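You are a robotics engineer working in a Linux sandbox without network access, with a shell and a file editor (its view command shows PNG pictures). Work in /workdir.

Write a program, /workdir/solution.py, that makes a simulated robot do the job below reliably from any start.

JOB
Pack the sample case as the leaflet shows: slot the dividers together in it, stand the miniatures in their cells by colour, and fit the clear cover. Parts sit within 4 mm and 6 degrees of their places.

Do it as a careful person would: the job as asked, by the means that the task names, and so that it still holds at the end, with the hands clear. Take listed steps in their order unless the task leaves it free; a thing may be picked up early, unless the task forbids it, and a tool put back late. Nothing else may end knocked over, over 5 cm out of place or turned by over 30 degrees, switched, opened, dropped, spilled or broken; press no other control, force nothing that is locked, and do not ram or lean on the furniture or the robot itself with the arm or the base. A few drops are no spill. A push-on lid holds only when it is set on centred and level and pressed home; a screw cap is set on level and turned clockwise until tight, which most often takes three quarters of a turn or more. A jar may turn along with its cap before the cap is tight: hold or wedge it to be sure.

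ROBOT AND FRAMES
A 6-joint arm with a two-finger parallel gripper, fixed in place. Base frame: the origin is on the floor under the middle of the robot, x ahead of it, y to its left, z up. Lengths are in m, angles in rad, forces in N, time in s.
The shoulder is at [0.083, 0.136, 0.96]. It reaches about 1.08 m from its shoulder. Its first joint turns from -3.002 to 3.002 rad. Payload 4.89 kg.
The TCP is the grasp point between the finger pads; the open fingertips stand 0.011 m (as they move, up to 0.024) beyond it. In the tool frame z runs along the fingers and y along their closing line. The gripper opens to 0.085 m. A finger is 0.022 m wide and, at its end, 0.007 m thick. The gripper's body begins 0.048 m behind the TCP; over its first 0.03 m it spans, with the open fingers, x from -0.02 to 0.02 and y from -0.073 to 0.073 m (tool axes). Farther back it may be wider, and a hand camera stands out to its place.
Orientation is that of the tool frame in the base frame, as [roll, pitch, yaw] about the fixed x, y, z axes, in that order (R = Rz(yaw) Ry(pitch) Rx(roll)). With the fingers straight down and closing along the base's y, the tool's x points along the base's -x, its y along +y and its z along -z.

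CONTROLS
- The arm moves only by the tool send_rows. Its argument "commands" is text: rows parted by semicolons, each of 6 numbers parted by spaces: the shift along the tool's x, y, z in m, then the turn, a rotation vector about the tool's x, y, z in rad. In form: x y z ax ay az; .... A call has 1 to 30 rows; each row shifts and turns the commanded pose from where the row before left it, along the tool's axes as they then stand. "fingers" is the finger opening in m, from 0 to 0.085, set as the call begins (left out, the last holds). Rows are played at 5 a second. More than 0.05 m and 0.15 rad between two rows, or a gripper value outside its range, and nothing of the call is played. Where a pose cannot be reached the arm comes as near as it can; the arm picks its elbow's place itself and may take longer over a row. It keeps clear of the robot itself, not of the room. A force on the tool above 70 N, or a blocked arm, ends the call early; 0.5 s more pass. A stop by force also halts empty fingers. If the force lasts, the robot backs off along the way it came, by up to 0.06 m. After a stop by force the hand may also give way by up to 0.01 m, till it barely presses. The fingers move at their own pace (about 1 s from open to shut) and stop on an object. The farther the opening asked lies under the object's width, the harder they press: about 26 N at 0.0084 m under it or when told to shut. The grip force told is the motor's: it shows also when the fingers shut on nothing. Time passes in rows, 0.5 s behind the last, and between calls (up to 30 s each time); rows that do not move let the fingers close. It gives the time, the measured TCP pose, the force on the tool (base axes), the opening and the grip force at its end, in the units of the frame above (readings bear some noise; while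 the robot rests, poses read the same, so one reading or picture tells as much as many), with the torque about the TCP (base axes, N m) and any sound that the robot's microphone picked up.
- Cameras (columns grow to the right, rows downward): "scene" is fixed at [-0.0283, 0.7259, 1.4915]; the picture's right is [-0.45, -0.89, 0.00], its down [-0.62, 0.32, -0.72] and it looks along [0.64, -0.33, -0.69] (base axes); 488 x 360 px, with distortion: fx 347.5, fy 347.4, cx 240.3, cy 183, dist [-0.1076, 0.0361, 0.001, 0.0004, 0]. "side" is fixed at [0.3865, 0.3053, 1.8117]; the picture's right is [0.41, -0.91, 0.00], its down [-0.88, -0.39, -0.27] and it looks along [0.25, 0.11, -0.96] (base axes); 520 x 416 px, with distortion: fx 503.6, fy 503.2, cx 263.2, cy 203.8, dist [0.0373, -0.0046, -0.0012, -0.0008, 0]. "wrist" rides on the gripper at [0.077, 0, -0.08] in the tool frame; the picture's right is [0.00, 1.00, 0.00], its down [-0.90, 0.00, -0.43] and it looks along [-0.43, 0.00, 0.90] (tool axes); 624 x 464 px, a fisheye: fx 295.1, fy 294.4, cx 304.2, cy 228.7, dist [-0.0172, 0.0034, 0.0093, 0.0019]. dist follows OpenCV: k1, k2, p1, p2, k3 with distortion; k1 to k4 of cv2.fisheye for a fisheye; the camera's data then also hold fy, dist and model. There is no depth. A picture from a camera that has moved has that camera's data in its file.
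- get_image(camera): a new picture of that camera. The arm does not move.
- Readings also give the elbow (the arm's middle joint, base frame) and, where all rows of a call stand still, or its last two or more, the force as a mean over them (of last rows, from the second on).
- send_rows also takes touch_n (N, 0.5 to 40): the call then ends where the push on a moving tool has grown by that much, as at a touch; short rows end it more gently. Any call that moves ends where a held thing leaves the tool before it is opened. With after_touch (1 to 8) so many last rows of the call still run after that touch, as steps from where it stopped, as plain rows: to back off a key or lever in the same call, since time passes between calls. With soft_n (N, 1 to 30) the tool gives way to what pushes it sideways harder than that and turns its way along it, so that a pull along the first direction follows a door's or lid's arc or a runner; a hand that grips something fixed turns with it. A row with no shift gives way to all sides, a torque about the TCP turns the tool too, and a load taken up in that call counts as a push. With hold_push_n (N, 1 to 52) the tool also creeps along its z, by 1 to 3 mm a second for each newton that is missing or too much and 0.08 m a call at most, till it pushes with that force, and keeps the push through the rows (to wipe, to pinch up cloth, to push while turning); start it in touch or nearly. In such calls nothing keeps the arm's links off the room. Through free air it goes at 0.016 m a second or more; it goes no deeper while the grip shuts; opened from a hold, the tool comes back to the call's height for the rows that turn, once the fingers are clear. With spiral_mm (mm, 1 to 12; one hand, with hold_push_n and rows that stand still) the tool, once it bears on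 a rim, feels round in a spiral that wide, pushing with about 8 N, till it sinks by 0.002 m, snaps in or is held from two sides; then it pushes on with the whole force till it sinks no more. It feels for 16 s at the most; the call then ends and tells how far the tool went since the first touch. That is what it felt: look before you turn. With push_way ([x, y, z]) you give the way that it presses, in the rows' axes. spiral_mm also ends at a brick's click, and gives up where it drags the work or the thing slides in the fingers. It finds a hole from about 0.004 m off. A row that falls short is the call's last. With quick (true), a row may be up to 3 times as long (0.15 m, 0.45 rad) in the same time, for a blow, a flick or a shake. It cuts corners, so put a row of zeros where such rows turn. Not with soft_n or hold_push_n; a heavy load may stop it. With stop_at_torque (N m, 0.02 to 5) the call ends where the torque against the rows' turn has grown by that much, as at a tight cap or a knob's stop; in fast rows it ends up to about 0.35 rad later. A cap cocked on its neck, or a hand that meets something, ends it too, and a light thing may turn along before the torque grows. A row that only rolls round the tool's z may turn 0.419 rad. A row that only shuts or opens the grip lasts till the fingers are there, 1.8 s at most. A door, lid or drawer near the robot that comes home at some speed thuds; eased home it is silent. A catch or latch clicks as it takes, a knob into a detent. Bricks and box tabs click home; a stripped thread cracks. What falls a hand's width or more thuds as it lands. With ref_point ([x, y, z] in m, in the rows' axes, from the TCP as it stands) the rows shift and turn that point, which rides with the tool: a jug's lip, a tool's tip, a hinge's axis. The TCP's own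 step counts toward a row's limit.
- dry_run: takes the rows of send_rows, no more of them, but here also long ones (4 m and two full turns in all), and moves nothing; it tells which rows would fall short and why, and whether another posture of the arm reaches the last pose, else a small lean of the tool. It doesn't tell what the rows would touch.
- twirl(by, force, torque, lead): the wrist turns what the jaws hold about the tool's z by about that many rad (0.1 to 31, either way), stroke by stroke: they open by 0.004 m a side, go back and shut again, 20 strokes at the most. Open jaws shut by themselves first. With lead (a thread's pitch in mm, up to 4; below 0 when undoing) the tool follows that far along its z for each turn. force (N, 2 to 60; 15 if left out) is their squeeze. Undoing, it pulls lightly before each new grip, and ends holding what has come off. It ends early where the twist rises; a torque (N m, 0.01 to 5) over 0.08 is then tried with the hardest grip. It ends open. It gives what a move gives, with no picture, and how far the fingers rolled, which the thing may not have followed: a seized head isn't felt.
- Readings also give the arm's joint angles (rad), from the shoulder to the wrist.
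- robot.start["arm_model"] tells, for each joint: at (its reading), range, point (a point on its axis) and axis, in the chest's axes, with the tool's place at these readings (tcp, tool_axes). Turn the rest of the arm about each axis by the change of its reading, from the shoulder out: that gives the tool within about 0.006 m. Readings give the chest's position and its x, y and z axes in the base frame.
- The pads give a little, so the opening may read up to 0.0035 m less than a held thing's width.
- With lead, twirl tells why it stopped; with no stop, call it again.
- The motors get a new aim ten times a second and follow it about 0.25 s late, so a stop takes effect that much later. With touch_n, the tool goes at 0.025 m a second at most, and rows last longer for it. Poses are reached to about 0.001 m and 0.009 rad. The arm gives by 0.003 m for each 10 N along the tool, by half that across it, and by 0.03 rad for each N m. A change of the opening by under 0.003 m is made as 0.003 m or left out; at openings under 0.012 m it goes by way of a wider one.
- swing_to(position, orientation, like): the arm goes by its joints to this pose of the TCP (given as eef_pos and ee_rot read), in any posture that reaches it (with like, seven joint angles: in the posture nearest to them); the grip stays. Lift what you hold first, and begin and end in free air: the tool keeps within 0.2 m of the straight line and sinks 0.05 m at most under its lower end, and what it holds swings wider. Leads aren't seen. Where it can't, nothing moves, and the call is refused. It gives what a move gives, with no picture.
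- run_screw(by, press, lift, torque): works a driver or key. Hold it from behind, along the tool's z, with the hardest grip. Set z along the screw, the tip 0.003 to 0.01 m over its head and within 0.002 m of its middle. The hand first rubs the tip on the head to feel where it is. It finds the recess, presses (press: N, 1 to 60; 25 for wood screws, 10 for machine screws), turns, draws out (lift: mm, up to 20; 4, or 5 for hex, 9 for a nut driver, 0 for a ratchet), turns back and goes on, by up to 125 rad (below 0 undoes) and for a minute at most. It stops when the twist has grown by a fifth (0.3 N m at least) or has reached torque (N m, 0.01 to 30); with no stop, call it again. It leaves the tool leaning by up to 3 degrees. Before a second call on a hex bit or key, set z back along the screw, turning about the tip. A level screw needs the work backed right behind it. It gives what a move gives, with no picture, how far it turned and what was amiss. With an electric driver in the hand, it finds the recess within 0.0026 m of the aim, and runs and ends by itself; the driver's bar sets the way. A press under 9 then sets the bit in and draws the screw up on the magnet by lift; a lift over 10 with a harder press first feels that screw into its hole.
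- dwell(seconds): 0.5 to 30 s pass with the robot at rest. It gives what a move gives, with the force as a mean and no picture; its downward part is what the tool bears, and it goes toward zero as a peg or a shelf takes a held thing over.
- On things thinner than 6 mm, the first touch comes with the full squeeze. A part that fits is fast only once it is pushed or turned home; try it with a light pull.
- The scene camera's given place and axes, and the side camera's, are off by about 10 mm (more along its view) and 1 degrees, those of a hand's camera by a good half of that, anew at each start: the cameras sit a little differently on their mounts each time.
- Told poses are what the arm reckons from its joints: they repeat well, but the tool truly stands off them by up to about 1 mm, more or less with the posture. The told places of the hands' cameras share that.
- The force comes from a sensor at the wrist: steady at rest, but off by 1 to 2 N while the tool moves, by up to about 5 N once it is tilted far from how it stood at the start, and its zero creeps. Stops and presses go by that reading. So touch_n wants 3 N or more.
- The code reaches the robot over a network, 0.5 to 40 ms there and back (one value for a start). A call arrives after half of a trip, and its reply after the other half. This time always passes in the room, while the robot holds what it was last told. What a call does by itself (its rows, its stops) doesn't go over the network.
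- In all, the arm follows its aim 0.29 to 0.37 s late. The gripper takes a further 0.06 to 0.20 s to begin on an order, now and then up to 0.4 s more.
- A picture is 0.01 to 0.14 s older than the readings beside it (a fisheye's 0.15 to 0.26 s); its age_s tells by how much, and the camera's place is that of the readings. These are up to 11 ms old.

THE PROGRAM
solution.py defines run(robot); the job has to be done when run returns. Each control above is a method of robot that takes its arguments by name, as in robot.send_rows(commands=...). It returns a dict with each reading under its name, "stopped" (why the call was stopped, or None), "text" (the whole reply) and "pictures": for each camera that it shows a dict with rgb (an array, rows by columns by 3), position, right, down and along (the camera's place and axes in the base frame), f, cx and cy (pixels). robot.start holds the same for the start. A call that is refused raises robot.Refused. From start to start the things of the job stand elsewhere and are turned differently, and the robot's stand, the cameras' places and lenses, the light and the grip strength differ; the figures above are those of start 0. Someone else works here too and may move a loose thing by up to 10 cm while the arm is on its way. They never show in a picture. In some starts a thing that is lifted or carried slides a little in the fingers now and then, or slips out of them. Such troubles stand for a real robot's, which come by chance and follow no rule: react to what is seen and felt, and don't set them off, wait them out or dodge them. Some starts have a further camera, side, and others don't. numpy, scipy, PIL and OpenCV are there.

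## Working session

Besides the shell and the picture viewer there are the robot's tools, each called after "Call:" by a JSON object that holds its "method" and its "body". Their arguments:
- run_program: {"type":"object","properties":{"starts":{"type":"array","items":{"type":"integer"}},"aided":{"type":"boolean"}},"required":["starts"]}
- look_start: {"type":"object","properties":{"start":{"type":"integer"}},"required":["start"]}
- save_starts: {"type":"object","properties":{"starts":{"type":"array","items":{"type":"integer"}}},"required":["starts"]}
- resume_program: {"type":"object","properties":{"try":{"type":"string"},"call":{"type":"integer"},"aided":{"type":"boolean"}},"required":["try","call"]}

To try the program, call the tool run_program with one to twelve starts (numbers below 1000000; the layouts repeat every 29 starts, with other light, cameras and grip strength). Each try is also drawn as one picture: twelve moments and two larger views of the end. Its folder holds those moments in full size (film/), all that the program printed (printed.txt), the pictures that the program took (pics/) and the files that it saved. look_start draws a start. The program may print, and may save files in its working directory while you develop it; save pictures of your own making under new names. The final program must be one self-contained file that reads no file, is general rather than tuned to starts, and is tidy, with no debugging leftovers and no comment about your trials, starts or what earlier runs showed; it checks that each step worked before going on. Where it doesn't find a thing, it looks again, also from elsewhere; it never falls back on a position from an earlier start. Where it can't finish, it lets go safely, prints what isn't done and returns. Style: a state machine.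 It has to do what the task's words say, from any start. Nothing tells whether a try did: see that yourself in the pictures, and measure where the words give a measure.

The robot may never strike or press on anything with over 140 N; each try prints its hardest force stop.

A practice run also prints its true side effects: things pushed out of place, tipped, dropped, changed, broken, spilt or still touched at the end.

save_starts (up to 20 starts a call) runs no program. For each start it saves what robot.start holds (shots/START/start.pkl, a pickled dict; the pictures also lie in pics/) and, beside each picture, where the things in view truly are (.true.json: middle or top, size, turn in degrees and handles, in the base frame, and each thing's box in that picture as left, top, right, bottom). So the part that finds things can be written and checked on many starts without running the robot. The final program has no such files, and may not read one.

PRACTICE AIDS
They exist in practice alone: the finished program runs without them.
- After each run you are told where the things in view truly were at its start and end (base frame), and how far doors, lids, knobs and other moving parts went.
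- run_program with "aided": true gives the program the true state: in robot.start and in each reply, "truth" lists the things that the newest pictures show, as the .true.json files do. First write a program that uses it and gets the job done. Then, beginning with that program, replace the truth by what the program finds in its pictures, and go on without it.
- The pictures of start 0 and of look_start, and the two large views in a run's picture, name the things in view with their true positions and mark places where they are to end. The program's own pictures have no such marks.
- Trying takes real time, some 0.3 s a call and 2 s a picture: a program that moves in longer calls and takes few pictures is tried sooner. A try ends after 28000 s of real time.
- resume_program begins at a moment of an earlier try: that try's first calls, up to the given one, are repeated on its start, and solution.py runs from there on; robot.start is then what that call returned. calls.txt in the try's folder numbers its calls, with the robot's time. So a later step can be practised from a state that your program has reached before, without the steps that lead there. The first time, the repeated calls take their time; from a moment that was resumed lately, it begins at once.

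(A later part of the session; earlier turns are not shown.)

```bash
cd /workdir/dev; cat p5_job.py | head -400
```

```text
# ---------------------------------------------------------------- the job

# The leaflet's steps in their order: what goes in, and where in the case.
STEPS = ([("long", Pose([0, row * CELL, FLOOR])) for row in (-0.5, 0.5)]
         + [("short", Pose.level([column * CELL, 0, FLOOR], math.pi / 2)) for column in (0, -1, 1)]
         + [(colour, Pose([(column - 1.5) * CELL, row * CELL, FLOOR]))
            for column, colour in enumerate(COLOURS) for row in (-1, 0, 1)]
         + [("cover", Pose([0, 0, LEDGE]))])
NAMES = {"long": "long divider", "short": "short divider", "cover": "cover",
         **{colour: colour + " miniature" for colour in COLOURS}}

CASE_INSIDE = np.array([173, 128.5]) * MM
# Places for a divider at each side of the cover's top: flat with its top edge jutting out, to be scooped up by it,
# or else leaning upside down, to sink flat when it is let go.
COVER_SIDES = [Pose.level(COVER_TOP * UP, k * math.pi / 2) @ Pose([0, -half * MM, 0])
               for k, half in enumerate((75.5, 97.6) * 2)]
JUTTING = Pose([0, 26 * MM, 6 * MM], turn([90 * DEG, 0, 0]))
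LEANING = Pose([0, 14 * MM, 4 * MM], turn([-28 * DEG, 0, 0])) @ UPSIDE_DOWN
TABLE_HEIGHT = 0.74
WORK_RADIUS = 0.6
CARRY_HEIGHT = 0.125
HOVER = 0.055


class GiveUp(Exception):
    pass


class Packer:
    """The state machine: each state is a method that returns the next state."""

    def __init__(self, robot):
        self.robot, self.arm = robot, Arm(robot)
        scene = robot.start["pictures"]["scene"]
        eye, along = np.array(scene["position"]), np.array(scene["along"])
        self.middle = eye + along * (TABLE_HEIGHT - eye[2]) / along[2]
        self.mount = self.case = self.rack = None
        self.overview, self.first_overview = [], []
        self.loose, self.done = [], set()
        self.first_places, self.empty_grips, self.lost_at = [], [], []
        self.step = self.part = self.grasp = self.hold = self.seat = None
        self.squared = False
        self.tries = collections.Counter()

    def work(self):
        state = self.survey
        try:
            while state:
                state = self.advance(state)
        except (GiveUp, self.robot.Refused) as trouble:
            print("Cannot finish:", trouble)
        self.withdraw()
        missing = [NAMES[kind] for kind in self.to_do()]
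        print("Not in place: " + ", ".join(missing) if missing else "The case is packed and covered.")

    def advance(self, state):
        """Runs one state; where its pictures give nothing to reckon with, the table is looked over afresh."""
        try:
            return state()
        except (ValueError, cv2.error) as trouble:
            print("Looking again:", trouble)
            self.attempt("make sense of the pictures", 4)
            return self.set_aside if self.hold else self.survey

    # ------------------------------------------------------------ what is known

    @property
    def table(self):
        return self.middle[2]

    @property
    def place(self):
        return self.case.pose @ STEPS[self.step][1]

    def to_do(self):
        return [kind for step, (kind, _) in enumerate(STEPS) if step not in self.done]

    def missing(self, kinds):
        return [kind for kind in kinds if sum(part.kind == kind for part in self.loose) < self.to_do().count(kind)]

    def packed(self):
        return [Part(STEPS[step][0], self.case.pose @ STEPS[step][1]) for step in self.done]

    def things(self):
        return [part for part in [self.case, self.rack] + self.packed() + self.loose if part]

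    def roofs(self):
        return Roofs([part for part in self.things() if part is not self.part], self.table)

    def in_case(self, point, margin=0.0):
        return bool((np.abs(self.case.pose.inverse()(point)[:2]) < CASE_INSIDE / 2 + margin).all())

    def attempt(self, what, most):
        """Counts the goes at something within the present step; returns how many came before."""
        self.tries[self.step, what] += 1
        if self.tries[self.step, what] > most:
            raise GiveUp("too many tries to " + what)
        return self.tries[self.step, what] - 1

    def holding(self):
        thickness = self.grasp.thickness
        return max(thickness / 2, thickness - 5 * MM) < self.arm.width < min(1.7 * thickness, thickness + 4 * MM)

    def resting_places(self):
        """Free places to set the present part down, the better ones first."""
        return self.free_slots() + self.ledges() if self.part.kind in DIVIDERS else self.free_spots()

    def free_slots(self):
        """The empty slots of the rack, those with the most room first."""
        others = [part.middle for part in self.loose if part.kind in DIVIDERS and part is not self.part]

        def room(slot):
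            return min([1.0] + [span(slot.p - middle) for middle in others])

        slots = sorted((self.rack.pose @ slot for slot in SLOTS), key=room, reverse=True)
        return slots[:max(1, 5 - len(others))]

    def ledges(self):
        """Places on the cover for a divider that can't be set upright in one go, those nearer the robot first."""
        sides = sorted((part.pose @ side for part in self.loose if part.kind == "cover" for side in COVER_SIDES),
                       key=lambda side: side.R[:, 1] @ (SHOULDER - side.p))
        return [side @ JUTTING for side in sides[:2]] + [side @ LEANING for side in sides]

    def free_spots(self):
        """Places on the table between where things stood; a miniature may also lie where its cap is easy to take."""
        spots = np.array([(a + b) / 2 for a, b in itertools.combinations_with_replacement(self.first_places, 2)])
        roofs, radii = self.roofs(), np.linalg.norm((spots - SHOULDER)[:, :2], axis=1)
        merit = np.minimum(roofs.room(spots), 0.15) - 0.2 * np.abs(radii - 0.63)
        merit[radii > span(self.first_places[0] - SHOULDER) + 0.03] -= 1
        places = []
        for _ in range(16):
            spot = spots[merit.argmax()]
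            merit -= 0.1 * ramp(np.linalg.norm(spots - spot, axis=1), 0.06, 0.0)
            places.append(Pose.level(spot, bearing(spot - SHOULDER)))
        if self.part.kind not in COLOURS:
            return places[:3]
        lying = [place @ Pose.level((0, 0, 0), yaw * DEG) @ ON_ITS_SIDE
                 for yaw in (0, 30, -30, 60, -60, 90, -90) for place in places]
        rooms = roofs.room(np.array([pose(CORES[self.part.kind]) for pose in lying])).min(axis=1)
        return places[:3] + [pose for pose, room in zip(lying, rooms)
                             if room > 0.035 and shortfall(pose @ cap_pinch(-50), 0.06, roofs, 0.04) < MM][:4]

    # ------------------------------------------------------------ moving

    def hanging(self, hand):
        """How far the lowest point of the hand, or of what it holds, lies under the TCP."""
        solids = Part(self.part.kind, hand @ self.hold).solids() if self.hold else []
        return max([0.03] + [hand.p[2] - solid[:, 2].min() for solid in solids])

    def travel(self, goal, rest=2, **options):
        """Up, across and down, well above the things and keeping to the near side of the table."""
        tops = [solid[:, 2].max() + 0.018 for part in self.things() for solid in part.solids()]
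        between, angle = blend(self.arm.aim, goal)
        clear = max(tops + [self.table + CARRY_HEIGHT]) + max(self.hanging(between(k / 4)) for k in range(5))
        if span(goal.p - self.arm.aim.p) < 0.015 and angle < 0.3:
            clear = max(goal.p[2], self.arm.aim.p[2])
        ends = [pose.at_height(max(pose.p[2], clear)) for pose in (self.arm.aim, goal)]
        radii = [span(pose.p - SHOULDER) for pose in ends]
        far = ends[int(radii[1] > radii[0])]
        corner = far.shifted(-heading(bearing(far.p - SHOULDER)) * max(0.0, abs(radii[1] - radii[0]) - 0.1))
        return self.arm.move(ends[0], corner, ends[1], goal, rest=rest, **options)

    def ease_down(self, hand, newtons=5.0):
        """Lowers the hand until it bears on something; returns how far above the given pose that is."""
        if not self.arm.feel(hand.raised(3 * MM), newtons):
            self.arm.feel(hand.raised(-(2.3 + newtons / 3) * MM), newtons, step=1.5 * MM)
        return self.arm.pose.p[2] - hand.p[2]

    def gauge(self, hand, clearance, newtons):
        """Sets the held divider on an edge that it should meet at this hand pose, and notes how low it really hangs."""
        above = hand.raised(clearance)
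        self.arm.move(self.arm.aim.at_height(above.p[2]), above, step=0.02)
        if not self.holding():
            return
        self.arm.feel(hand.raised(3 * MM))
        self.arm.feel(hand.raised(-0.02), newtons, step=1.5 * MM)
        high = self.arm.pose.p[2] - hand.p[2]
        if abs(high) > 2 * MM:
            self.hold = self.hold @ Pose(-max(high, -10 * MM) * UP)
        self.arm.move(self.arm.aim.raised(0.012))

    def settle(self, seat, shifts, slack):
        """Lets the held part down at each of some shifts (mm) from a seat; returns the pose in which it went down."""
        for along, aside in shifts:
            pose = seat @ Pose([along * MM, aside * MM, 0])
            hand = pose @ self.hold.inverse()
            self.arm.move(hand.at_height(self.arm.aim.p[2]))
            if not self.holding():
                break
            if self.ease_down(hand, 6.0) < slack and self.holding():
                return pose
            self.arm.move(self.arm.aim.raised(2.5 * MM))
        return None

    def put_down(self, places):
        """Lowers the held part onto the first of the places that suits the hand; returns its pose if it got there."""
        roofs = self.roofs()
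        seat, _ = min((best_seat(self.part.kind, place, self.hold, self.grasp.opening, roofs) for place in places),
                      key=lambda option: option[1])
        if not self.travel(seat.raised(0.045) @ self.hold.inverse()):
            return None
        if self.part.kind in DIVIDERS and seat.R[2, 2] < 0.9 and self.cover_has_moved():
            return None
        if self.part.kind not in DIVIDERS or seat.R[2, 2] < 0.9:
            return self.settle(seat, [(0, 0)], 0.025)
        self.gauge(seat @ Pose([0, 6 * MM, COMB_HEIGHT]) @ self.hold.inverse(), 0.03, 8.0)
        return self.settle(seat, [(0, aside) for aside in (0, 1, -1, 2, -2, 3, -3)], 0.01)

    def let_go(self):
        self.arm.fingers(self.grasp.opening)
        self.hold = None
        self.arm.move(self.arm.aim.raised(HOVER), step=0.028, rest=2)

    def press(self, top, facing, newtons):
        """Presses on a point with shut fingers; returns by how much it stands too high."""
        hand = min((pinch(top, facing + flip, 0.0, 0.0) for flip in (0, math.pi)),
                   key=lambda pose: abs(posture(pose)[2]))
        self.arm.move(hand.at_height(self.arm.aim.p[2] + 0.02), hand.raised(0.03), fingers=0.0)
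        high = self.ease_down(hand, newtons)
        self.arm.move(hand.raised(HOVER))
        return high

    def withdraw(self):
        if self.hold and self.holding():
            self.put_down(self.resting_places())
            self.let_go()
        outward = bearing(self.middle - SHOULDER)
        self.travel(Pose(SHOULDER + 0.45 * heading(outward) + 0.12 * UP, hand_axes(outward)))

    # ------------------------------------------------------------ looking

    def look(self):
        picture = self.robot.get_image(camera="wrist")["pictures"]["wrist"]
        return View(picture, self.arm.pose, self.arm.width, self.mount)

    def look_from(self, point, back, height, facing, lean):
        """A view from `back` short of a point and `height` over the table."""
        eye, axes = Pose(point - back * heading(facing)).at_height(self.table + height).p, hand_axes(facing, lean * DEG)
        self.travel(Pose(eye - axes @ CAMERA_ON_HAND, axes), fingers=0.085)
        return self.look()

    def look_around(self, point, number, back=0.085, height=0.29, swing=80, lean=0):
        """Three views of a place from different sides, and other ones for each number."""
        facing = bearing(point - SHOULDER) + (0, 25, -25)[number % 3] * DEG
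        return [self.look_from(point, back, height + 0.02 * (number % 2), facing + side * swing * DEG, lean)
                for side in (-1, 0, 1)]

    def renew(self, kinds, parts):
        self.loose = [part for part in self.loose if part.kind not in kinds] + [part for part in parts if part]

    def cover_has_moved(self):
        """Looks at the cover under the hand and brings its pose up to date."""
        known = next(part for part in self.loose if part.kind == "cover")
        found = find_cover([self.look()], known.pose.p, 0.15)
        self.renew(("cover",), [found or known])
        return not found or min(np.abs(pose(CASE_BODY[0]) - known.pose(CASE_BODY[0])).max()
                                for pose in turned_alike("cover", found.pose)) > 2.5 * MM

    def notice_miniatures(self, views, centre, radius):
        """Brings the list of standing miniatures up to date for what the views show around a place."""
        def loose(part):
            return (all(part.apart(other.pose.p) > 0.02 for other in self.packed() if other.kind in COLOURS)
                    and all(part.apart(other.pose.p) > 0.07 for other in self.loose if other.kind == "cover")
                    and sum(part.apart(point) < 0.015 for point in self.empty_grips) < 2)

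        def unseen(part):
            return (all(part.apart(other.pose.p) > 0.03 for other in seen)
                    and (part.apart(centre) > radius - 0.01 or shown(views, part.pose(CAP)).min() < 1))

        seen = []
        for inside in (False, True):
            level = Pose(centre).at_height(self.table + inside * FLOOR).p
            seen += [part for part in find_miniatures(views, level, radius)
                     if self.in_case(part.pose.p, 0.01) == inside and loose(part)]
        self.renew(COLOURS, seen + [part for part in self.loose if part.kind in COLOURS and (part.astray or unseen(part))])

    def notice_fallen(self, views, centre, radius, least=0.38):
        """Brings the list of miniatures that lie or lean up to date for what the views show around a place."""
        self.loose = [part for part in self.loose if part.kind not in COLOURS or not part.astray
                      or span(part.pose(CAP_MIDDLE) - centre) > radius]
        finds = []
        for cap in find_caps(views, Pose(centre).at_height(self.table).p, radius):
            rivals = [part for part in self.loose if part.kind in COLOURS and part.apart(cap) < 0.025
                      and self.in_case(part.pose.p, 0.03)]
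            roofs, near = Roofs([part for part in self.things() if part not in rivals], self.table), steepest(views, cap, 4)
            at_first = gold_at(self.first_overview, cap)
            colours = self.missing(COLOURS) if not at_first.size else () if at_first.all() else COLOURS
            if colours and roofs.over(cap) > 5 * MM:
                part, score = find_fallen_miniature(near, cap, roofs, colours)
                if score > max([least] + [rate(near, rival, roofs) + 0.15 for rival in rivals]):
                    finds.append((score, part, rivals))
        for _, part, rivals in sorted(finds, key=lambda find: -find[0]):
            self.loose = [other for other in self.loose if other not in rivals]
            foot = Pose(part.pose(CAP_MIDDLE)).at_height(self.table + FLOOR * self.in_case(part.pose.p))
            if all(np.linalg.norm(other.middle - part.middle) > 0.028 for other in self.loose):
                self.loose.append(Part(part.kind, foot) if np.linalg.norm(foot.p - part.pose.p) < 0.017 else part)

    def notice_upended(self, views):
        """Looks whether a missing miniature stands on its head in a cell, which hides its cap."""
        for view in views:
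            view.hide_behind([self.case] + self.packed())
        roofs = Roofs(self.things(), self.table)
        caps = [self.case.pose(spot.p) + 0.012 * UP for kind, spot in STEPS if kind in COLOURS]
        part, score = max((find_fallen_miniature(views, cap, roofs, [colour]) for cap in caps if roofs.over(cap) > 0
                           for colour in self.missing(COLOURS)), key=lambda find: find[1], default=(None, 0))
        if score > 0.36 and part.pose.R[2, 2] < -0.7:
            self.loose.append(part)

    def notice_case(self, views, carried=()):
        """Brings the case's pose up to date by its outline and what is in it; False if the views don't show it."""
        inside = [STEPS[step] for step in self.done]
        caps = [spot(CAP_FACE) for kind, spot in inside if kind in COLOURS]
        edges = [spot(box(DIVIDERS[kind] / MM - 8, 3, (43.99, 44))) for kind, spot in inside if kind in DIVIDERS]
        full = len(caps) == 12
        looks = [Look(caps, "yellow", 0.03)] if full else LOOKS["case"] + [Look(edges, "pale")] * bool(edges)
        around = list(carried) + [solid for part in self.loose if part.kind in COLOURS for solid in part.solids()]

        def fitted(pose, reaches):
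            within = [(pose @ spot)(piece) for kind, spot in inside if kind in COLOURS for piece in (SHOULDERS, CAP)]
            return fit(views, pose, looks, (0.01, 0.01, 0, 0, 0, 0.05), reaches, around + within * (not full))

        def merit(found):
            moved = self.case.apart(found.pose.p) > 2 * MM
            return found.support * (found.spread[:2].max() < MM) - 0.03 * moved + 0.17 * full

        options = [fitted(self.case.pose, reaches) for reaches in ((4, 3, 2), (10, 6, 3, 2))]
        if max(map(merit, options)) < 0.7:
            for guess in guess_cases(views, self.case.pose.p, 0.15):
                guess = min(turned_alike("case", guess), key=lambda pose: abs(wrap(pose.yaw - self.case.pose.yaw)))
                options.append(fitted(fitted(guess, (14, 8, 4)).pose, (4, 3, 2)))
        best = max(options, key=merit)
        if merit(best) < 0.55:
            return False
        self.case = Part("case", best.pose)
        return True

    # ------------------------------------------------------------ states: finding the things

    def survey(self):
        """Sweeps the camera over the table, each time in another zigzag; when repeated, also back along the far side."""
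        number = self.attempt("find everything", 9)
        outward, radius = bearing(self.middle - SHOULDER), span(self.middle - SHOULDER)
        self.overview = []
        for station in range(-3, 4):
            facing = outward + 0.2 * station + 0.05 * (number % 3)
            back, lean = (0.17, -12) if (station + number) % 2 else (0.03, -6)
            self.overview.append(self.look_from(SHOULDER + radius * heading(facing), back, 0.43, facing, lean))
        for station in range(3, -4, -1) if number % 2 else ():
            facing = outward + 0.2 * station + 0.05 * (number % 3) + 0.1
            self.overview.append(self.look_from(SHOULDER + (radius + 0.1) * heading(facing), 0.08, 0.43,
                                                facing + math.pi / 2, -12))
        return self.take_stock if self.mount else self.calibrate

    def calibrate(self):
        """Looks at the case from five sides, which tells both its pose and the camera's seat on the hand."""
        freedom = (1, 1, 0.002, 0, 0, 1)
        for guess in guess_cases(self.overview, self.middle, WORK_RADIUS)[:2]:
            outward = bearing(guess.p - SHOULDER)
            ahead = outward + wrap(guess.yaw - outward, math.pi / 2)
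            views = [self.look_from(guess.p, back, height, ahead + swing * DEG, lean)
                     for swing, lean, back, height in ((90, 0, 0.04, 0.235), (0, 0, 0.04, 0.235), (0, 30, 0.16, 0.2),
                                                       (0, -20, -0.04, 0.255), (-90, 0, 0.04, 0.235))]
            found = fit(views, guess, LOOKS["case"], freedom, (24, 14, 8, 4, 2), mount=camera_on_hand())
            found = fit(views + self.overview, found.pose, LOOKS["case"], freedom, (8, 4, 2, 2), mount=found.mount)
            if found.support > 0.75:
                self.mount, self.middle[2] = found.mount, found.pose.p[2]
                self.case = Part("case", min(turned_alike("case", found.pose),
                                             key=lambda pose: pose.R[:, 0] @ heading(outward + math.pi / 2)))
                return self.take_stock
        return self.survey

    def take_stock(self):
        """Finds the case, the cover and the miniatures in the survey's views."""
        self.first_overview = self.first_overview or self.overview
        if not self.notice_case(steepest(self.overview, self.case.pose.p, 3)):
            return self.survey
        self.renew(("cover",) + COLOURS, [find_cover(self.overview, self.middle, WORK_RADIUS)])
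        if self.missing(["cover"]) and self.to_do()[0] == "cover":
            self.loose.append(Part("cover", Pose(self.lost_at.pop() if self.lost_at else self.case.pose.p), True))
        self.notice_miniatures(self.overview, self.middle, WORK_RADIUS)
        if self.step is None:
            self.first_places = [part.pose.p for part in self.things()]
        if self.to_do()[0] in DIVIDERS:
            return self.read_rack if self.rack else self.seek_rack
        if self.missing(COLOURS):
            self.notice_fallen(self.overview, self.middle, WORK_RADIUS, 0.27)
        return self.inspect

    def seek_rack(self):
        """Looks closely at what may be the rack."""
        for guess in guess_racks(self.overview, self.middle, WORK_RADIUS, self.case.pose):
            self.rack = find_rack([self.look_from(guess.p, 0.03, 0.25, bearing(guess.p - SHOULDER), -8)], guess)
            if self.rack:
                return self.read_rack
        return self.survey

    def read_rack(self):
        """Looks along the rack's slots for the dividers that stand in them."""
```

```bash
cd /workdir/dev; sed -n 400,740p p5_job.py
```

```text
        """Looks along the rack's slots for the dividers that stand in them."""
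        slots = [self.rack.pose @ slot for slot in SLOTS]
        slot = slots[(2, 1, 3, 0, 4)[self.attempt("read the rack", 8) % 5]]
        grasp, _ = best_grasp(Part("short", slot), [self.case.pose.raised(FLOOR)], Roofs([], self.table))
        self.travel(grasp.hand.raised(0.1), fingers=0.085)
        views = [self.look()]
        found = [find_divider(views, slot) for slot in slots]
        if all(found):
            self.rack.pose = self.rack.pose.nudged(np.median([a.to(b.pose) for a, b in zip(slots, found)], axis=0))
        self.renew(DIVIDERS, found)
        missing = self.missing(DIVIDERS)
        if missing and self.step is not None:
            spots, number = [self.rack.pose.p, self.case.pose.p] + self.lost_at, self.attempt("find a divider", 9)
            if missing[0] == self.to_do()[0] or number % 3 == 0:
                self.loose.append(Part(missing[0], Pose(spots[number % len(spots)]), True))
        return self.choose

    def inspect(self):
        """Looks into the case from above and notes which cells are rightly filled."""
        views = self.look_around(self.case.pose.p, self.attempt("inspect the case", 10))
        if not self.notice_case(views):
            return self.survey
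        for part in find_miniatures(views, self.case.pose.raised(FLOOR).p, 0.1):
            for step, (kind, spot) in enumerate(STEPS):
                gap = part.apart(self.case.pose(spot.p))
                if kind == part.kind and gap < 3.2 * MM:
                    self.done.add(step)
                elif kind in COLOURS and gap < 0.02:
                    self.done.discard(step)
        self.notice_miniatures(views, self.case.pose.p, 0.14)
        if self.missing(COLOURS):
            self.notice_fallen(views, self.case.pose.p, 0.14)
            self.notice_upended(views)
        return self.choose

    # ------------------------------------------------------------ states: fetching a part

    def choose(self):
        """Takes up the leaflet's next step with the handiest part for it, unless something fallen is in the way."""
        self.step = min(set(range(len(STEPS))) - self.done, default=None)
        if self.step is None:
            return None
        in_the_way = [part for part in self.loose
                      if part.astray and (part.kind not in COLOURS or self.in_case(part.middle, 0.04))]
        suitable = in_the_way or [part for part in self.loose if part.kind == STEPS[self.step][0]]
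        if not suitable:
            return self.survey
        self.part = min(suitable, key=lambda part: (part.astray, part.apart(self.place.p)))
        if not self.part.astray:
            return self.approach
        if self.part.kind == "cover":
            return self.size_up_cover
        return self.size_up_divider if self.part.kind in DIVIDERS else self.size_up_miniature

    def approach(self):
        """Hovers over the part and looks whether it and its neighbours are still where they were seen."""
        number, misses = self.attempt("reach the " + NAMES[self.part.kind], 14), self.tries[self.step, "grip"]
        kind, expected = self.part.kind, self.part.pose
        grasp, _ = best_grasp(self.part, [self.place], self.roofs(), misses)
        self.travel(grasp.hand.raised(HOVER + 0.012 * (number % 3)), fingers=grasp.opening)
        views = [self.look()]
        if kind not in COLOURS:
            self.loose.remove(self.part)
            self.renew([], [find_cover(views, expected.p, 0.12) if kind == "cover" else find_divider(views, expected)])
        self.notice_miniatures(views, expected.p, 0.14)
        there = [part for part in self.loose if part.kind == kind and part.apart(expected.p) < 0.01]
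        if not there:
            return self.choose
        self.part = there[0]
        self.grasp, _ = best_grasp(self.part, [self.place], self.roofs(), misses)
        return self.take

    def size_up_miniature(self):
        """Looks at a fallen miniature from three sides."""
        middle = self.part.middle
        views = self.look_around(middle, self.attempt("pick up what has fallen", 16))
        if self.in_case(middle, 0.05):
            self.notice_case(views)
        self.notice_miniatures(views, middle, 0.15)
        self.notice_fallen(views, middle, 0.15)
        if self.in_case(middle, 0.03):
            self.notice_upended(views)
        fallen = [part for part in self.loose if part.astray and part.apart(middle) < 0.14]
        self.part = min(fallen, key=lambda part: part.apart(middle), default=None)
        return self.plan_rescue if self.part else self.choose

    def size_up_cover(self):
        """Looks at the fallen cover from three sides."""
        middle = Pose(self.part.middle).at_height(self.table).p
        views = self.look_around(middle, self.attempt("pick up what has fallen", 16), 0.11, 0.35)
        self.part = find_fallen_cover(views, middle, self.roofs())
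        self.renew(("cover",), [self.part])
        if not self.part:
            return self.survey
        return self.plan_rescue if self.part.astray else self.choose

    def size_up_divider(self):
        """Looks from six sides for a divider that is not in the rack; it may even have fallen into its place."""
        kind, expected = self.part.kind, self.part.middle
        middle, number = Pose(expected).at_height(self.table).p, self.attempt("pick up what has fallen", 16)
        views = self.look_around(middle, number) + self.look_around(middle, number, 0.18, 0.2, -62, 28)
        self.loose.remove(self.part)
        if kind == STEPS[self.step][0] and self.in_case(middle, 0.05) and self.notice_case(views[:3]):
            if find_divider(views[:3], self.place):
                return self.press_divider
        self.part, score = find_fallen_divider(views, self.part, self.table, self.things())
        in_rack = self.rack.pose.inverse() @ self.part.pose
        slotted = in_rack.R[2, 2] > 0.98 and in_rack.p[2] < 0.012 and np.abs(in_rack.p[:2]).max() < 0.07
        sure = span(self.part.middle - expected) < np.interp(score, (0.3, 0.36, 0.5, 0.55), (0, 0.008, 0.008, 0.07))
        if slotted or score < 0.24 or not sure and self.attempt("make out a fallen divider", 16) % 3 == 2:
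            return self.survey
        self.loose.append(self.part)
        self.lost_at = [self.part.middle]
        return self.plan_rescue if sure else self.size_up_divider

    def plan_rescue(self):
        """Plans to pick up the fallen part, or else the neighbour that is most in its way."""
        def plan(part, without=()):
            self.part = part
            roofs = Roofs([other for other in things if other not in (part, *without)], self.table)
            return *best_grasp(part, self.resting_places(), roofs, self.tries[self.step, "grip"]), part

        def turn_to_go(part):
            return round(plan(fallen, [part])[1] / (4 * MM)), not part.astray, span(part.middle - fallen.middle)

        fallen, packed = self.part, dict(zip(self.packed(), self.done))
        things = [self.case, self.rack, *packed, *self.loose]
        near = [part for part in self.loose if part is not fallen and part.apart(fallen.middle) < 0.14
                and part.kind in (DIVIDERS if fallen.kind in DIVIDERS else COLOURS)]
        near += [part for part in packed if {part.kind, fallen.kind} <= set(COLOURS) and part.apart(fallen.middle) < 0.07]
        plans = [plan(fallen)]
        if plans[0][1] > 2 * MM and plan(fallen, near)[1] < plans[0][1] - 2 * MM:
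            for part in sorted(near, key=turn_to_go):
                plans.append(plan(part))
                if plans[-1][1] < 2 * MM:
                    break
        self.grasp, lack, self.part = min(plans, key=lambda option: option[1])
        if fallen.kind in DIVIDERS and lack > (5 * MM if abs(fallen.pose.R[2, 1]) > 0.95 else 0.015):
            self.part = fallen
            return self.drag
        if lack > 0.015:
            raise GiveUp("a fallen part is out of reach")
        if self.part in packed:
            self.done.remove(packed[self.part])
            self.loose.append(self.part)
        self.part.astray = True
        return self.take

    def drag(self):
        """Slides a fallen divider that the fingers can't get around by pressing on it with their tips."""
        hand, shift, lack = best_drag(self.part, self.resting_places(), self.roofs(), self.case.pose.p)
        if lack > 0.01:
            raise GiveUp("a fallen divider is out of reach")
        self.travel(hand.raised(0.04), fingers=0.0)
        self.ease_down(hand, 6.0)
        self.arm.move(self.arm.aim.shifted(shift), step=5 * MM)
        self.arm.move(self.arm.aim.raised(HOVER), step=0.028)
        self.part.pose = self.part.pose.shifted(shift)
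        return self.size_up_divider

    def take(self):
        """Comes down around the part, shuts the fingers and lifts it clear."""
        hand, opening = self.grasp.hand, self.grasp.opening + self.grasp.extra
        self.travel(backed_off(hand, 0.04), rest=0, fingers=opening)
        down = not self.arm.feel(hand) or self.arm.pose.p[2] < hand.p[2] + 3 * MM
        if down:
            self.arm.fingers(0.0)
        if not (down and self.holding()):
            if self.arm.width < 1.5 * MM:
                self.empty_grips.append(self.part.pose.p)
            self.arm.fingers(opening)
            self.arm.move(backed_off(hand, HOVER), step=0.028)
            misses = self.attempt("grip", 10)
            self.part.astray |= self.part.kind in DIVIDERS and misses % 3 == 1
            return self.choose
        self.loose.remove(self.part)
        slip = (self.arm.pose.inverse() @ hand @ self.grasp.hold).p - self.grasp.hold.p
        self.hold, self.squared = self.grasp.hold.shifted(slip * [1, 0, 1]), False
        self.arm.move(self.arm.aim.raised(0.02), step=0.01)
        return self.set_aside if self.part.astray else self.carry

    def carry(self):
        """Brings the part over its place and looks at the case and at how the part sits in the fingers."""
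        self.attempt("bring the " + NAMES[self.part.kind] + " to the case", 30)
        kind, expected = self.part.kind, self.place
        self.seat, lack = best_seat(kind, expected, self.hold, self.grasp.opening, self.roofs())
        if lack > 0.02:
            return self.set_aside
        height = LIP + (0.018 if self.squared else 0.045) if kind in DIVIDERS else CARRY_HEIGHT
        over = self.seat.at_height(self.table + height) @ self.hold.inverse()
        if kind in DIVIDERS:
            over = over.shifted(6 * MM * heading(bearing(-over.R[:, 0])))
        arrived = self.holding() and self.travel(over)
        if not self.holding():
            return self.recover
        if not arrived:
            return self.carry
        view, carried = self.look(), Part(kind, self.arm.pose @ self.hold)
        if not self.notice_case([view], carried.hiders()):
            return self.seek_case
        if kind in DIVIDERS and self.squared:
            between_pads = self.grasp.hold.shifted((self.hold.p - self.grasp.hold.p) * [1, 0, 1])
            self.hold = self.arm.pose.inverse() @ find_held_divider(view, Part(kind, self.arm.pose @ between_pads))
        if kind == "cover":
            found = fit([view], carried.pose, LOOKS[kind], (0.005, 0.002, 0.005, 0.02, 0.05, 0.02), (12, 8, 4, 2, 2))
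            self.hold = self.arm.pose.inverse() @ found.pose
        if span(self.place.p - expected.p) > 0.01 or carried.apart(self.arm.pose(self.hold.p)) > 4 * MM:
            return self.carry
        self.seat = self.place @ expected.inverse() @ self.seat
        if kind in DIVIDERS and not self.squared:
            return self.square_up
        if self.attempt("put the " + NAMES[kind] + " in", 15) % 5 == 4:
            return self.set_aside
        return self.slot_in if kind in DIVIDERS else self.fit_cover if kind == "cover" else self.stand_in

    def seek_case(self):
        """Looks for the case from higher up, with the part still in the fingers."""
        self.arm.move(self.arm.aim.raised(0.1).shifted(0.04 * heading(bearing(-self.arm.aim.R[:, 0]))), rest=2)
        found = self.notice_case([self.look()], Part(self.part.kind, self.arm.pose @ self.hold).hiders())
        return self.carry if found and self.attempt("find the case", 12) % 3 < 2 else self.set_aside

    def set_aside(self):
        """Sets the part down on a free place, to be gripped afresh."""
        places = self.resting_places()
        first = self.tries[self.step, "find a free place"] % len(places)
        seat = self.holding() and self.put_down(places[first:] + places[:first])
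        if not self.holding():
            return self.recover
        if not seat:
            self.attempt("find a free place", 8)
            return self.set_aside
        self.let_go()
        self.loose.append(Part(self.part.kind, seat, seat.R[2, 2] < 0.9))
        if not self.part.astray:
            return self.survey
        return self.inspect if self.part.kind in COLOURS and self.in_case(self.part.middle, 0.03) else self.choose

    def recover(self):
        """After the part has left the fingers, it is looked for under the hand; a miniature may have rolled anywhere."""
        self.hold, self.lost_at = None, [self.arm.pose.p]
        if self.part.kind in COLOURS:
            return self.survey
        self.loose.append(Part(self.part.kind, self.arm.pose, True))
        return self.choose

    # ------------------------------------------------------------ states: putting it in

    def square_up(self):
        """Sets the divider's lower edge on the case's rim, which levels it and tells how low it hangs."""
        own = self.case.pose.inverse() @ self.seat
        wall = np.array([0, 66.6] if self.part.kind == "long" else [88.7, 0]) * MM
        hand = min((self.case.pose @ Pose([*(side * wall), LIP], own.R) @ self.hold.inverse() for side in (-1, 1)),
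                   key=lambda pose: posture(pose)[0])
        self.gauge(hand, 0.025 if self.squared else 0.045, 20.0)
        self.squared = True
        return self.carry

    def slot_in(self):
        """Dips one end of the divider into the case, feels for the wall with it, levels it and lets it down."""
        half, grip = DIVIDERS[self.part.kind] / 2, self.hold.inverse()
        end = 1 if (self.attempt("slot the divider in", 15) + self.step) % 2 else -1

        def tipped(out, lead, trail):
            corner = Pose([end * (half + out * MM), 0, LIP - FLOOR + lead * MM],
                          turn([0, end * (trail - lead) * MM / (2 * half), 0]))
            return self.seat @ corner @ Pose([-end * half, 0, 0]) @ grip

        def push():
            return (self.arm.force - free) @ self.seat.R * [-end, 1, 1]

        def sinks(*where):
            for _ in range(3):
                stuck = self.arm.feel(tipped(*where), 7.0, 2.5 * MM, rest=3)
                if stuck or push()[2] < 1.6 or abs(push()[1]) < 0.6:
                    return not stuck and push()[2] < 1.6
                self.seat = self.seat @ Pose([0, math.copysign(MM, push()[1]), 0])
            return False

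        self.arm.move(tipped(-4.5, 8, 22), rest=3)
        free = self.arm.force
        if not sinks(-4.5, -4, 10):
            return self.square_up
        enough = 1.0 + max(0.0, push()[0])
        wall = next((out for out in range(-2, 6)
                     if self.arm.feel(tipped(out, -4, 10), step=2.5 * MM, rest=3) or push()[0] > enough), None)
        if wall is None or self.arm.feel(tipped(wall + 0.5, -4, -3), 7.0, 1.5 * MM) or not sinks(wall, -5, -5):
            return self.square_up
        shifts = ((-1, 0), (0, 0), (-2, 0), (1, 0), (-1, 1), (-1, -1))
        seat = self.settle(self.seat, [(end * (wall + along), aside) for along, aside in shifts], 0.012)
        if not seat:
            return self.square_up
        self.case.pose = self.case.pose.shifted(seat.p - self.place.p)
        self.let_go()
        return self.press_divider

    def press_divider(self):
        """Presses across the divider's top edge, which also tells whether it is right down."""
        top = self.place([CELL / 2 if self.part.kind == "long" else 0, 0, DIVIDER_HEIGHT])
        return self.judge(self.press(top, self.place.yaw + math.pi / 2, 8.0))

    def judge(self, high):
        """The state that follows when a part was found to stand this much too high in its place."""
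        if abs(high) < 2.5 * MM:
            self.done.add(self.step)
        elif high < 0:
            return self.survey
        else:
            self.loose.append(Part(self.part.kind, self.place.raised(high)))
        return self.choose

    def stand_in(self):
        """Lets the miniature down into its cell."""
        if not self.settle(self.seat, [(0, 0)], 0.02):
            return self.carry
        self.let_go()
        return self.check_miniature

    def check_miniature(self):
        """Looks whether the miniature stands in the middle of its cell."""
        views = [self.look()]
        self.notice_case(views, [self.place(SHOULDERS), self.place(CAP)])
        there = find_miniatures(views, self.place.p, 0.025)
        if there and there[0].kind == self.part.kind and there[0].apart(self.place.p) < 2.8 * MM:
            self.done.add(self.step)
            return self.choose
        return self.inspect

    def fit_cover(self):
        """Lets the cover down over the case's lip."""
        if not self.settle(self.seat, [(0, 0), (2, 2), (-2, -2), (2, -2), (-2, 2)], 0.006):
            return self.carry
        self.let_go()
        return self.press_cover

    def press_cover(self):
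        """Presses the cover home by its knob, which also tells whether it is right down."""
        return self.judge(self.press(self.place(KNOB_TOP * UP), self.place.yaw, 20.0))


def run(robot):
    Packer(robot).work()
```

```bash
cd /workdir/dev; cat p3_find.py; for f in p3_find p4_plan p5_job; do diff /workdir/tmp/${f%%_*}*_v032.py $f.py | head -5; done; ls /workdir/tmp/*v032*
```

```text
# ---------------------------------------------------------------- the parts

CELL = 44 * MM
RACK_FLOOR, COMB_HEIGHT = 6 * MM, 16 * MM
FLOOR, LEDGE, LIP = 8 * MM, 43.7 * MM, 54 * MM
DIVIDER_HEIGHT, CAP_TOP, COVER_TOP, KNOB_TOP = 44 * MM, 98 * MM, 72 * MM, 96 * MM
COLOURS = ("red", "blue", "green", "white")
DIVIDERS = {"long": 179 * MM, "short": 127 * MM}
SLOTS = [Pose([0, k * 30 * MM, RACK_FLOOR]) for k in range(-2, 3)]

CASE_BODY = [box(194.7, 150.8, (0, 43.7)), box(182, 138, (30, 54))]
CAP = lathe((9, 80), (9, 98))
CAP_FACE = lathe((9, 97))
BOTTLE = lathe((15, 0), (18, 66), (17.6, 72), (14.5, 77), (9, 80))
SHOULDERS = lathe((17, 44), (18, 66), (17.6, 72), (14.5, 77), (9, 80))
KNOB = box(41.5, 14, (71, 96))
CAP_MIDDLE = 89 * MM * UP
ON_ITS_SIDE = Pose([49 * MM, 0, 15 * MM], turn([0, -87.4 * DEG, 0]))
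UPSIDE_DOWN = Pose(DIVIDER_HEIGHT * UP, turn([0, math.pi, 0]))


def cover_bars():
    def at(middle):
        return middle - 1.55, middle + 1.55

    bars = [box(at(x), at(y), (2, 71)) for x in (-96.1, 96.1) for y in (-74, 74)]
    for z, side in itertools.product((2, 71), (-1, 1)):
        bars += [box(195.3, at(74 * side), at(z)), box(at(96.1 * side), 151.1, at(z))]
    return bars


# How each kind of part shows in a picture. A part's origin is the middle of its underside.
LOOKS = {
    "case": [Look(CASE_BODY, "brown", 0.05)],
    "long": [Look([box(span, 3, (43.99, 44)) for span in ((-89.5, -48), (-40, -4), (4, 40), (48, 89.5))],
                  "wood", 0.02)],
    "short": [Look([box(127, 3, (43.99, 44))], "wood", 0.02)],
    "cover": [Look(cover_bars() + [KNOB], "yellow", 0.02)],
    **{colour: [Look([CAP_FACE], "yellow", 0.03)] for colour in COLOURS},
}

# The convex pieces that each kind of part fills.
SOLIDS = {
    "case": [box(195, 151, (0, 8))] + [box(195, (64 * side, 75.5 * side), (0, 54)) for side in (-1, 1)]
    + [box((86.5 * side, 97.5 * side), 151, (0, 54)) for side in (-1, 1)],
    "rack": [box(175, 155, (0, 6))] + [box((44 * side, 66 * side), 155, (0, 22)) for side in (-1, 1)],
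    "cover": [box(195, 151, (0, 72)), KNOB],
    **{kind: [box(length / MM, 3, (0, 44))] for kind, length in DIVIDERS.items()},
    **{colour: [BOTTLE, CAP] for colour in COLOURS},
}


@dataclass(eq=False)
class Part:
    kind: str
    pose: Pose
    astray: bool = False

    @property
    def middle(self):
        corners = np.vstack(SOLIDS[self.kind])
        return self.pose((corners.min(axis=0) + corners.max(axis=0)) / 2)

    def solids(self):
        return [self.pose(piece) for piece in SOLIDS[self.kind]]

    def hiders(self):
        """The pieces that one can't see through."""
        return [self.pose(piece) for piece in LOOKS["cover"][0].pieces] if self.kind == "cover" else self.solids()

    def apart(self, point):
        return span(self.pose.p - point)


def steepest(views, point, count):
    """The views that show a point from the most nearly overhead."""
    def merit(view):
        around = point + 0.04 * np.array([heading(k * math.pi / 3) for k in range(6)])
        return view.read(view.clear, view.pixels(around)).mean() * unit(view.pose.p - point)[2]

    return sorted(views, key=merit, reverse=True)[:count]


def guess_cases(views, centre, radius):
    """Likely poses of the case: dark brown frames with none of that brown around them."""
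    plan = Plan(centre, radius, 4 * MM)
    zones = [(1, (192, 148), (170, 126)), (-1, (250, 206), (224, 180))]
    return plan.search(plan.lay(views, "case", LEDGE), zones, 0.25)


def find_cover(views, centre, radius):
    """The cover, told by the gold frame around its top."""
    plan = Plan(centre, radius, 2.5 * MM)
    zones = [(1, (196, 152), (188, 144)), (-0.5, (180, 136), (160, 116)), (-0.5, (224, 180), (204, 160))]
    for guess in plan.search(plan.lay(views, "brass", COVER_TOP - MM), zones, 0.12, step=3 * DEG):
        found = fit(steepest(views, guess.p, 2), guess, LOOKS["cover"], (1, 1, 0.003, 0.03, 0.03, 1), (8, 6, 4, 3, 2))
        if found.support > 0.35:
            return Part("cover", found.pose)
    return None


def guess_racks(views, centre, radius, case):
    """Likely poses of the rack: squares of tan or cream wood."""
    plan = Plan(centre, radius, 5 * MM)
    wood = np.maximum(plan.lay(views, "tan", 0.02), plan.lay(views, "cream", 0.02))
    wood[np.hypot(plan.x - case.p[0], plan.y - case.p[1]) < 0.1] = 0
    return plan.search(wood, [(1, (160, 160), None), (-1.5, (240, 240), (205, 205))], 0.25)


def strips(views, foot, along, across):
    """How much each spot of a grid (mm) above `foot` looks like a divider's top edge; 0 where it is hidden."""
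    x, y = np.meshgrid(along * MM, across * MM)
    grids = [foot(np.dstack([x, y + aside, 0 * x + DIVIDER_HEIGHT])) for aside in (0, 3.5 * MM, -3.5 * MM)]
    middle, left, right = (lay(views, "wood", grid) for grid in grids)
    seen = np.min([shown(views, grid) for grid in grids], axis=0) > 0.99
    return (ramp(middle - np.maximum(left, right), 0.01, 0.07) - 0.4) * seen


def find_rack(views, guess):
    """The rack, told by the comb that the dividers in its five slots make."""
    across, best, rack = np.arange(-100, 101), 0.2, None
    for yaw in guess.yaw + np.add.outer([0, 90], np.arange(-12, 13)).ravel() * DEG:
        foot = Pose.level(guess.p, yaw)
        lines = maximum_filter1d(strips(views, foot.raised(RACK_FLOOR), np.arange(-48, 49, 4), across).mean(axis=1), 3)
        comb = np.mean([lines[k:k + 81] for k in range(0, 121, 30)], axis=0)
        if comb.max() > best:
            best, rack = comb.max(), Part("rack", foot @ Pose([0, across[comb.argmax() + 60] * MM, 0]))
    return rack


def between_its_ends(views, part):
    """A standing divider, shifted along itself to where its colour stops at both ends."""
    shifts, half = np.arange(-12, 12.1, 0.5) * MM, DIVIDERS[part.kind] / 2
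    merit = -15 * np.abs(shifts)
    for end in (-1, 1):
        along = shifts + end * (half + np.array([[-1.5], [1.5]]) * MM)
        points = part.pose(np.dstack([along, 0 * along, 0 * along + DIVIDER_HEIGHT]))
        inside, outside = lay(views, "wood", points)
        merit += np.tanh((inside - outside) / 0.25) * (shown(views, points).min(axis=0) > 0.99)
    return Part(part.kind, part.pose @ Pose([shifts[merit.argmax()], 0, 0]))


def find_divider(views, slot):
    """The divider that stands in or near a slot; a long one is cream and has notches in its top edge."""
    along, across, spans = np.arange(-150, 151), np.arange(-5, 5.1, 0.5), np.abs(np.arange(-100, 101))
    middle = slot(np.stack(np.meshgrid(along[110:190] * MM, across * MM, DIVIDER_HEIGHT), axis=-1)[:, :, 0])
    cream = lay(views, "cream", middle).sum(axis=1) / (shown(views, middle).sum(axis=1) + 5)
    kind = "long" if cream.max() > 0.4 else "short"
    pattern = spans < 64 if kind == "short" else (spans < 90) & (spans > 3) & (np.abs(spans - 44) > 3)
    best, guess = 8, None
    for twist in np.arange(-2, 2.1, 0.5) * DEG:
        foot = slot @ Pose.level((0, 0, 0), twist)
        match = cv2.matchTemplate(strips(views, foot, along, across), np.float32(pattern[None]), cv2.TM_CCORR)
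        match -= 0.45 * np.abs(along[100:-100])
        row, column = np.unravel_index(match.argmax(), match.shape)
        if match.max() > best:
            best, guess = match.max(), foot @ Pose([along[column + 100] * MM, across[row] * MM, 0])
    if guess is None:
        return None
    found = fit(views, guess, LOOKS[kind], (0.001, 0.01, 0, 0, 0, 0.05), (5, 3, 2))
    return between_its_ends(views, Part(kind, found.pose)) if found.support > 0.4 else None


def find_held_divider(view, part):
    """The pose of a divider between the fingers, which may sit well off its middle."""
    look = Look(SOLIDS[part.kind], "wood", 0.03)
    top = Look([box(DIVIDERS[part.kind] / MM, 3, (43.99, 44))], "wood", 0.03)

    def merit(along):
        _, pixels, normals = outline(view, rough @ Pose([along, 0, 0]), look.pieces, spacing=1.5)
        offset, found = find_edges(view, look.contrast, pixels, normals, 3, look.least)
        lengths = np.minimum(np.linalg.norm(pixels - np.roll(pixels, 1, axis=0), axis=1), 5)
        return (found * ramp(np.abs(offset), 3.0, 1.0) - 0.5) @ lengths - 0.8 * abs(along) / MM

    rough = fit([view], part.pose, [look], (0, 0.002, 0, 0.01, 0, 0.02), (8, 4, 2)).pose
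    rough = rough @ Pose([max(np.arange(-18, 19) * MM, key=merit), 0, 0])
    rough = fit([view], rough, [look], (0.002, 0.001, 0, 0, 0, 0.02), (4, 3, 2)).pose
    pose = part.pose @ Pose([part.pose.to(rough)[0], 0, 0])
    found = fit([view], pose, [top], (0, 0.0005, 0, 0, 0, 0.008), (5, 3, 2))
    change = pose.to(found.pose)
    return found.pose if abs(change[1]) < 0.9 * MM and abs(change[5]) < 0.014 else pose


def colour_at(views, foot):
    """The colour of a miniature that stands at a place, read off its shoulder."""
    ring = foot + lathe((15, 76), (17, 72))[None]
    shares = {colour: lay(views, colour, ring).mean() for colour in COLOURS}
    best = max(COLOURS[:3], key=shares.get)
    return best if shares[best] > 0.2 else "white" if shares["white"] > 0.35 else None


def find_miniatures(views, centre, radius):
    """The miniatures that stand at the level of `centre`, told by their gold caps."""
    plan = Plan(centre, radius, 2 * MM, 0.03)
    gold = plan.lay(views, "gold", CAP_TOP - 4 * MM)
    score = cv2.filter2D(gold, -1, plan.stencil(0, [(1, (14, 14), None), (-1.5, (44, 44), (32, 32))]))
    parts = []
    for index in plan.peaks(score, 0.03, 0.3, 24):
        guess = Pose([plan.x[index], plan.y[index], centre[2]])
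        near = steepest(views, guess.p + CAP_TOP * UP, 2)
        found = fit(near, guess, LOOKS["red"], SLIDING, (6, 4, 3, 2))
        colour = colour_at(near, found.pose.p)
        gold, clear = each(near, "gold", found.pose(CAP_FACE[None] * [0.5, 0.5, 1]))
        if colour and found.support > 0.35 and (gold + 1 - clear).mean(axis=(1, 2)).min() > 0.3:
            parts.append(Part(colour, found.pose))
    return parts
103c103
<     """Grasps by the faces, which may scoop the top edge up as they shut, and grasps from edge to edge."""
---
>     """Grasps by the faces, which may scoop the upper edge up as they shut, and grasps from edge to edge."""
105c105,106
15,16c15,20
< LEDGES = [Pose.level(78 * MM * UP, k * math.pi / 2) @ Pose([0, (26 - half) * MM, 0], turn([math.pi / 2, 0, 0]))
<           for k, half in enumerate((75.5, 97.6) * 2)]
---
> # Places for a divider at each side of the cover's top: flat with its top edge jutting out, to be scooped up by it,
/workdir/tmp/p1_arm_v032.py
/workdir/tmp/p2_eye_v032.py
/workdir/tmp/p3_find_v032.py
/workdir/tmp/p3b_fallen_v032.py
/workdir/tmp/p4_plan_v032.py
/workdir/tmp/p5_job_v032.pydiff: extra operand ‘p3_find.py’
diff: Try 'diff --help' for more information.
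```

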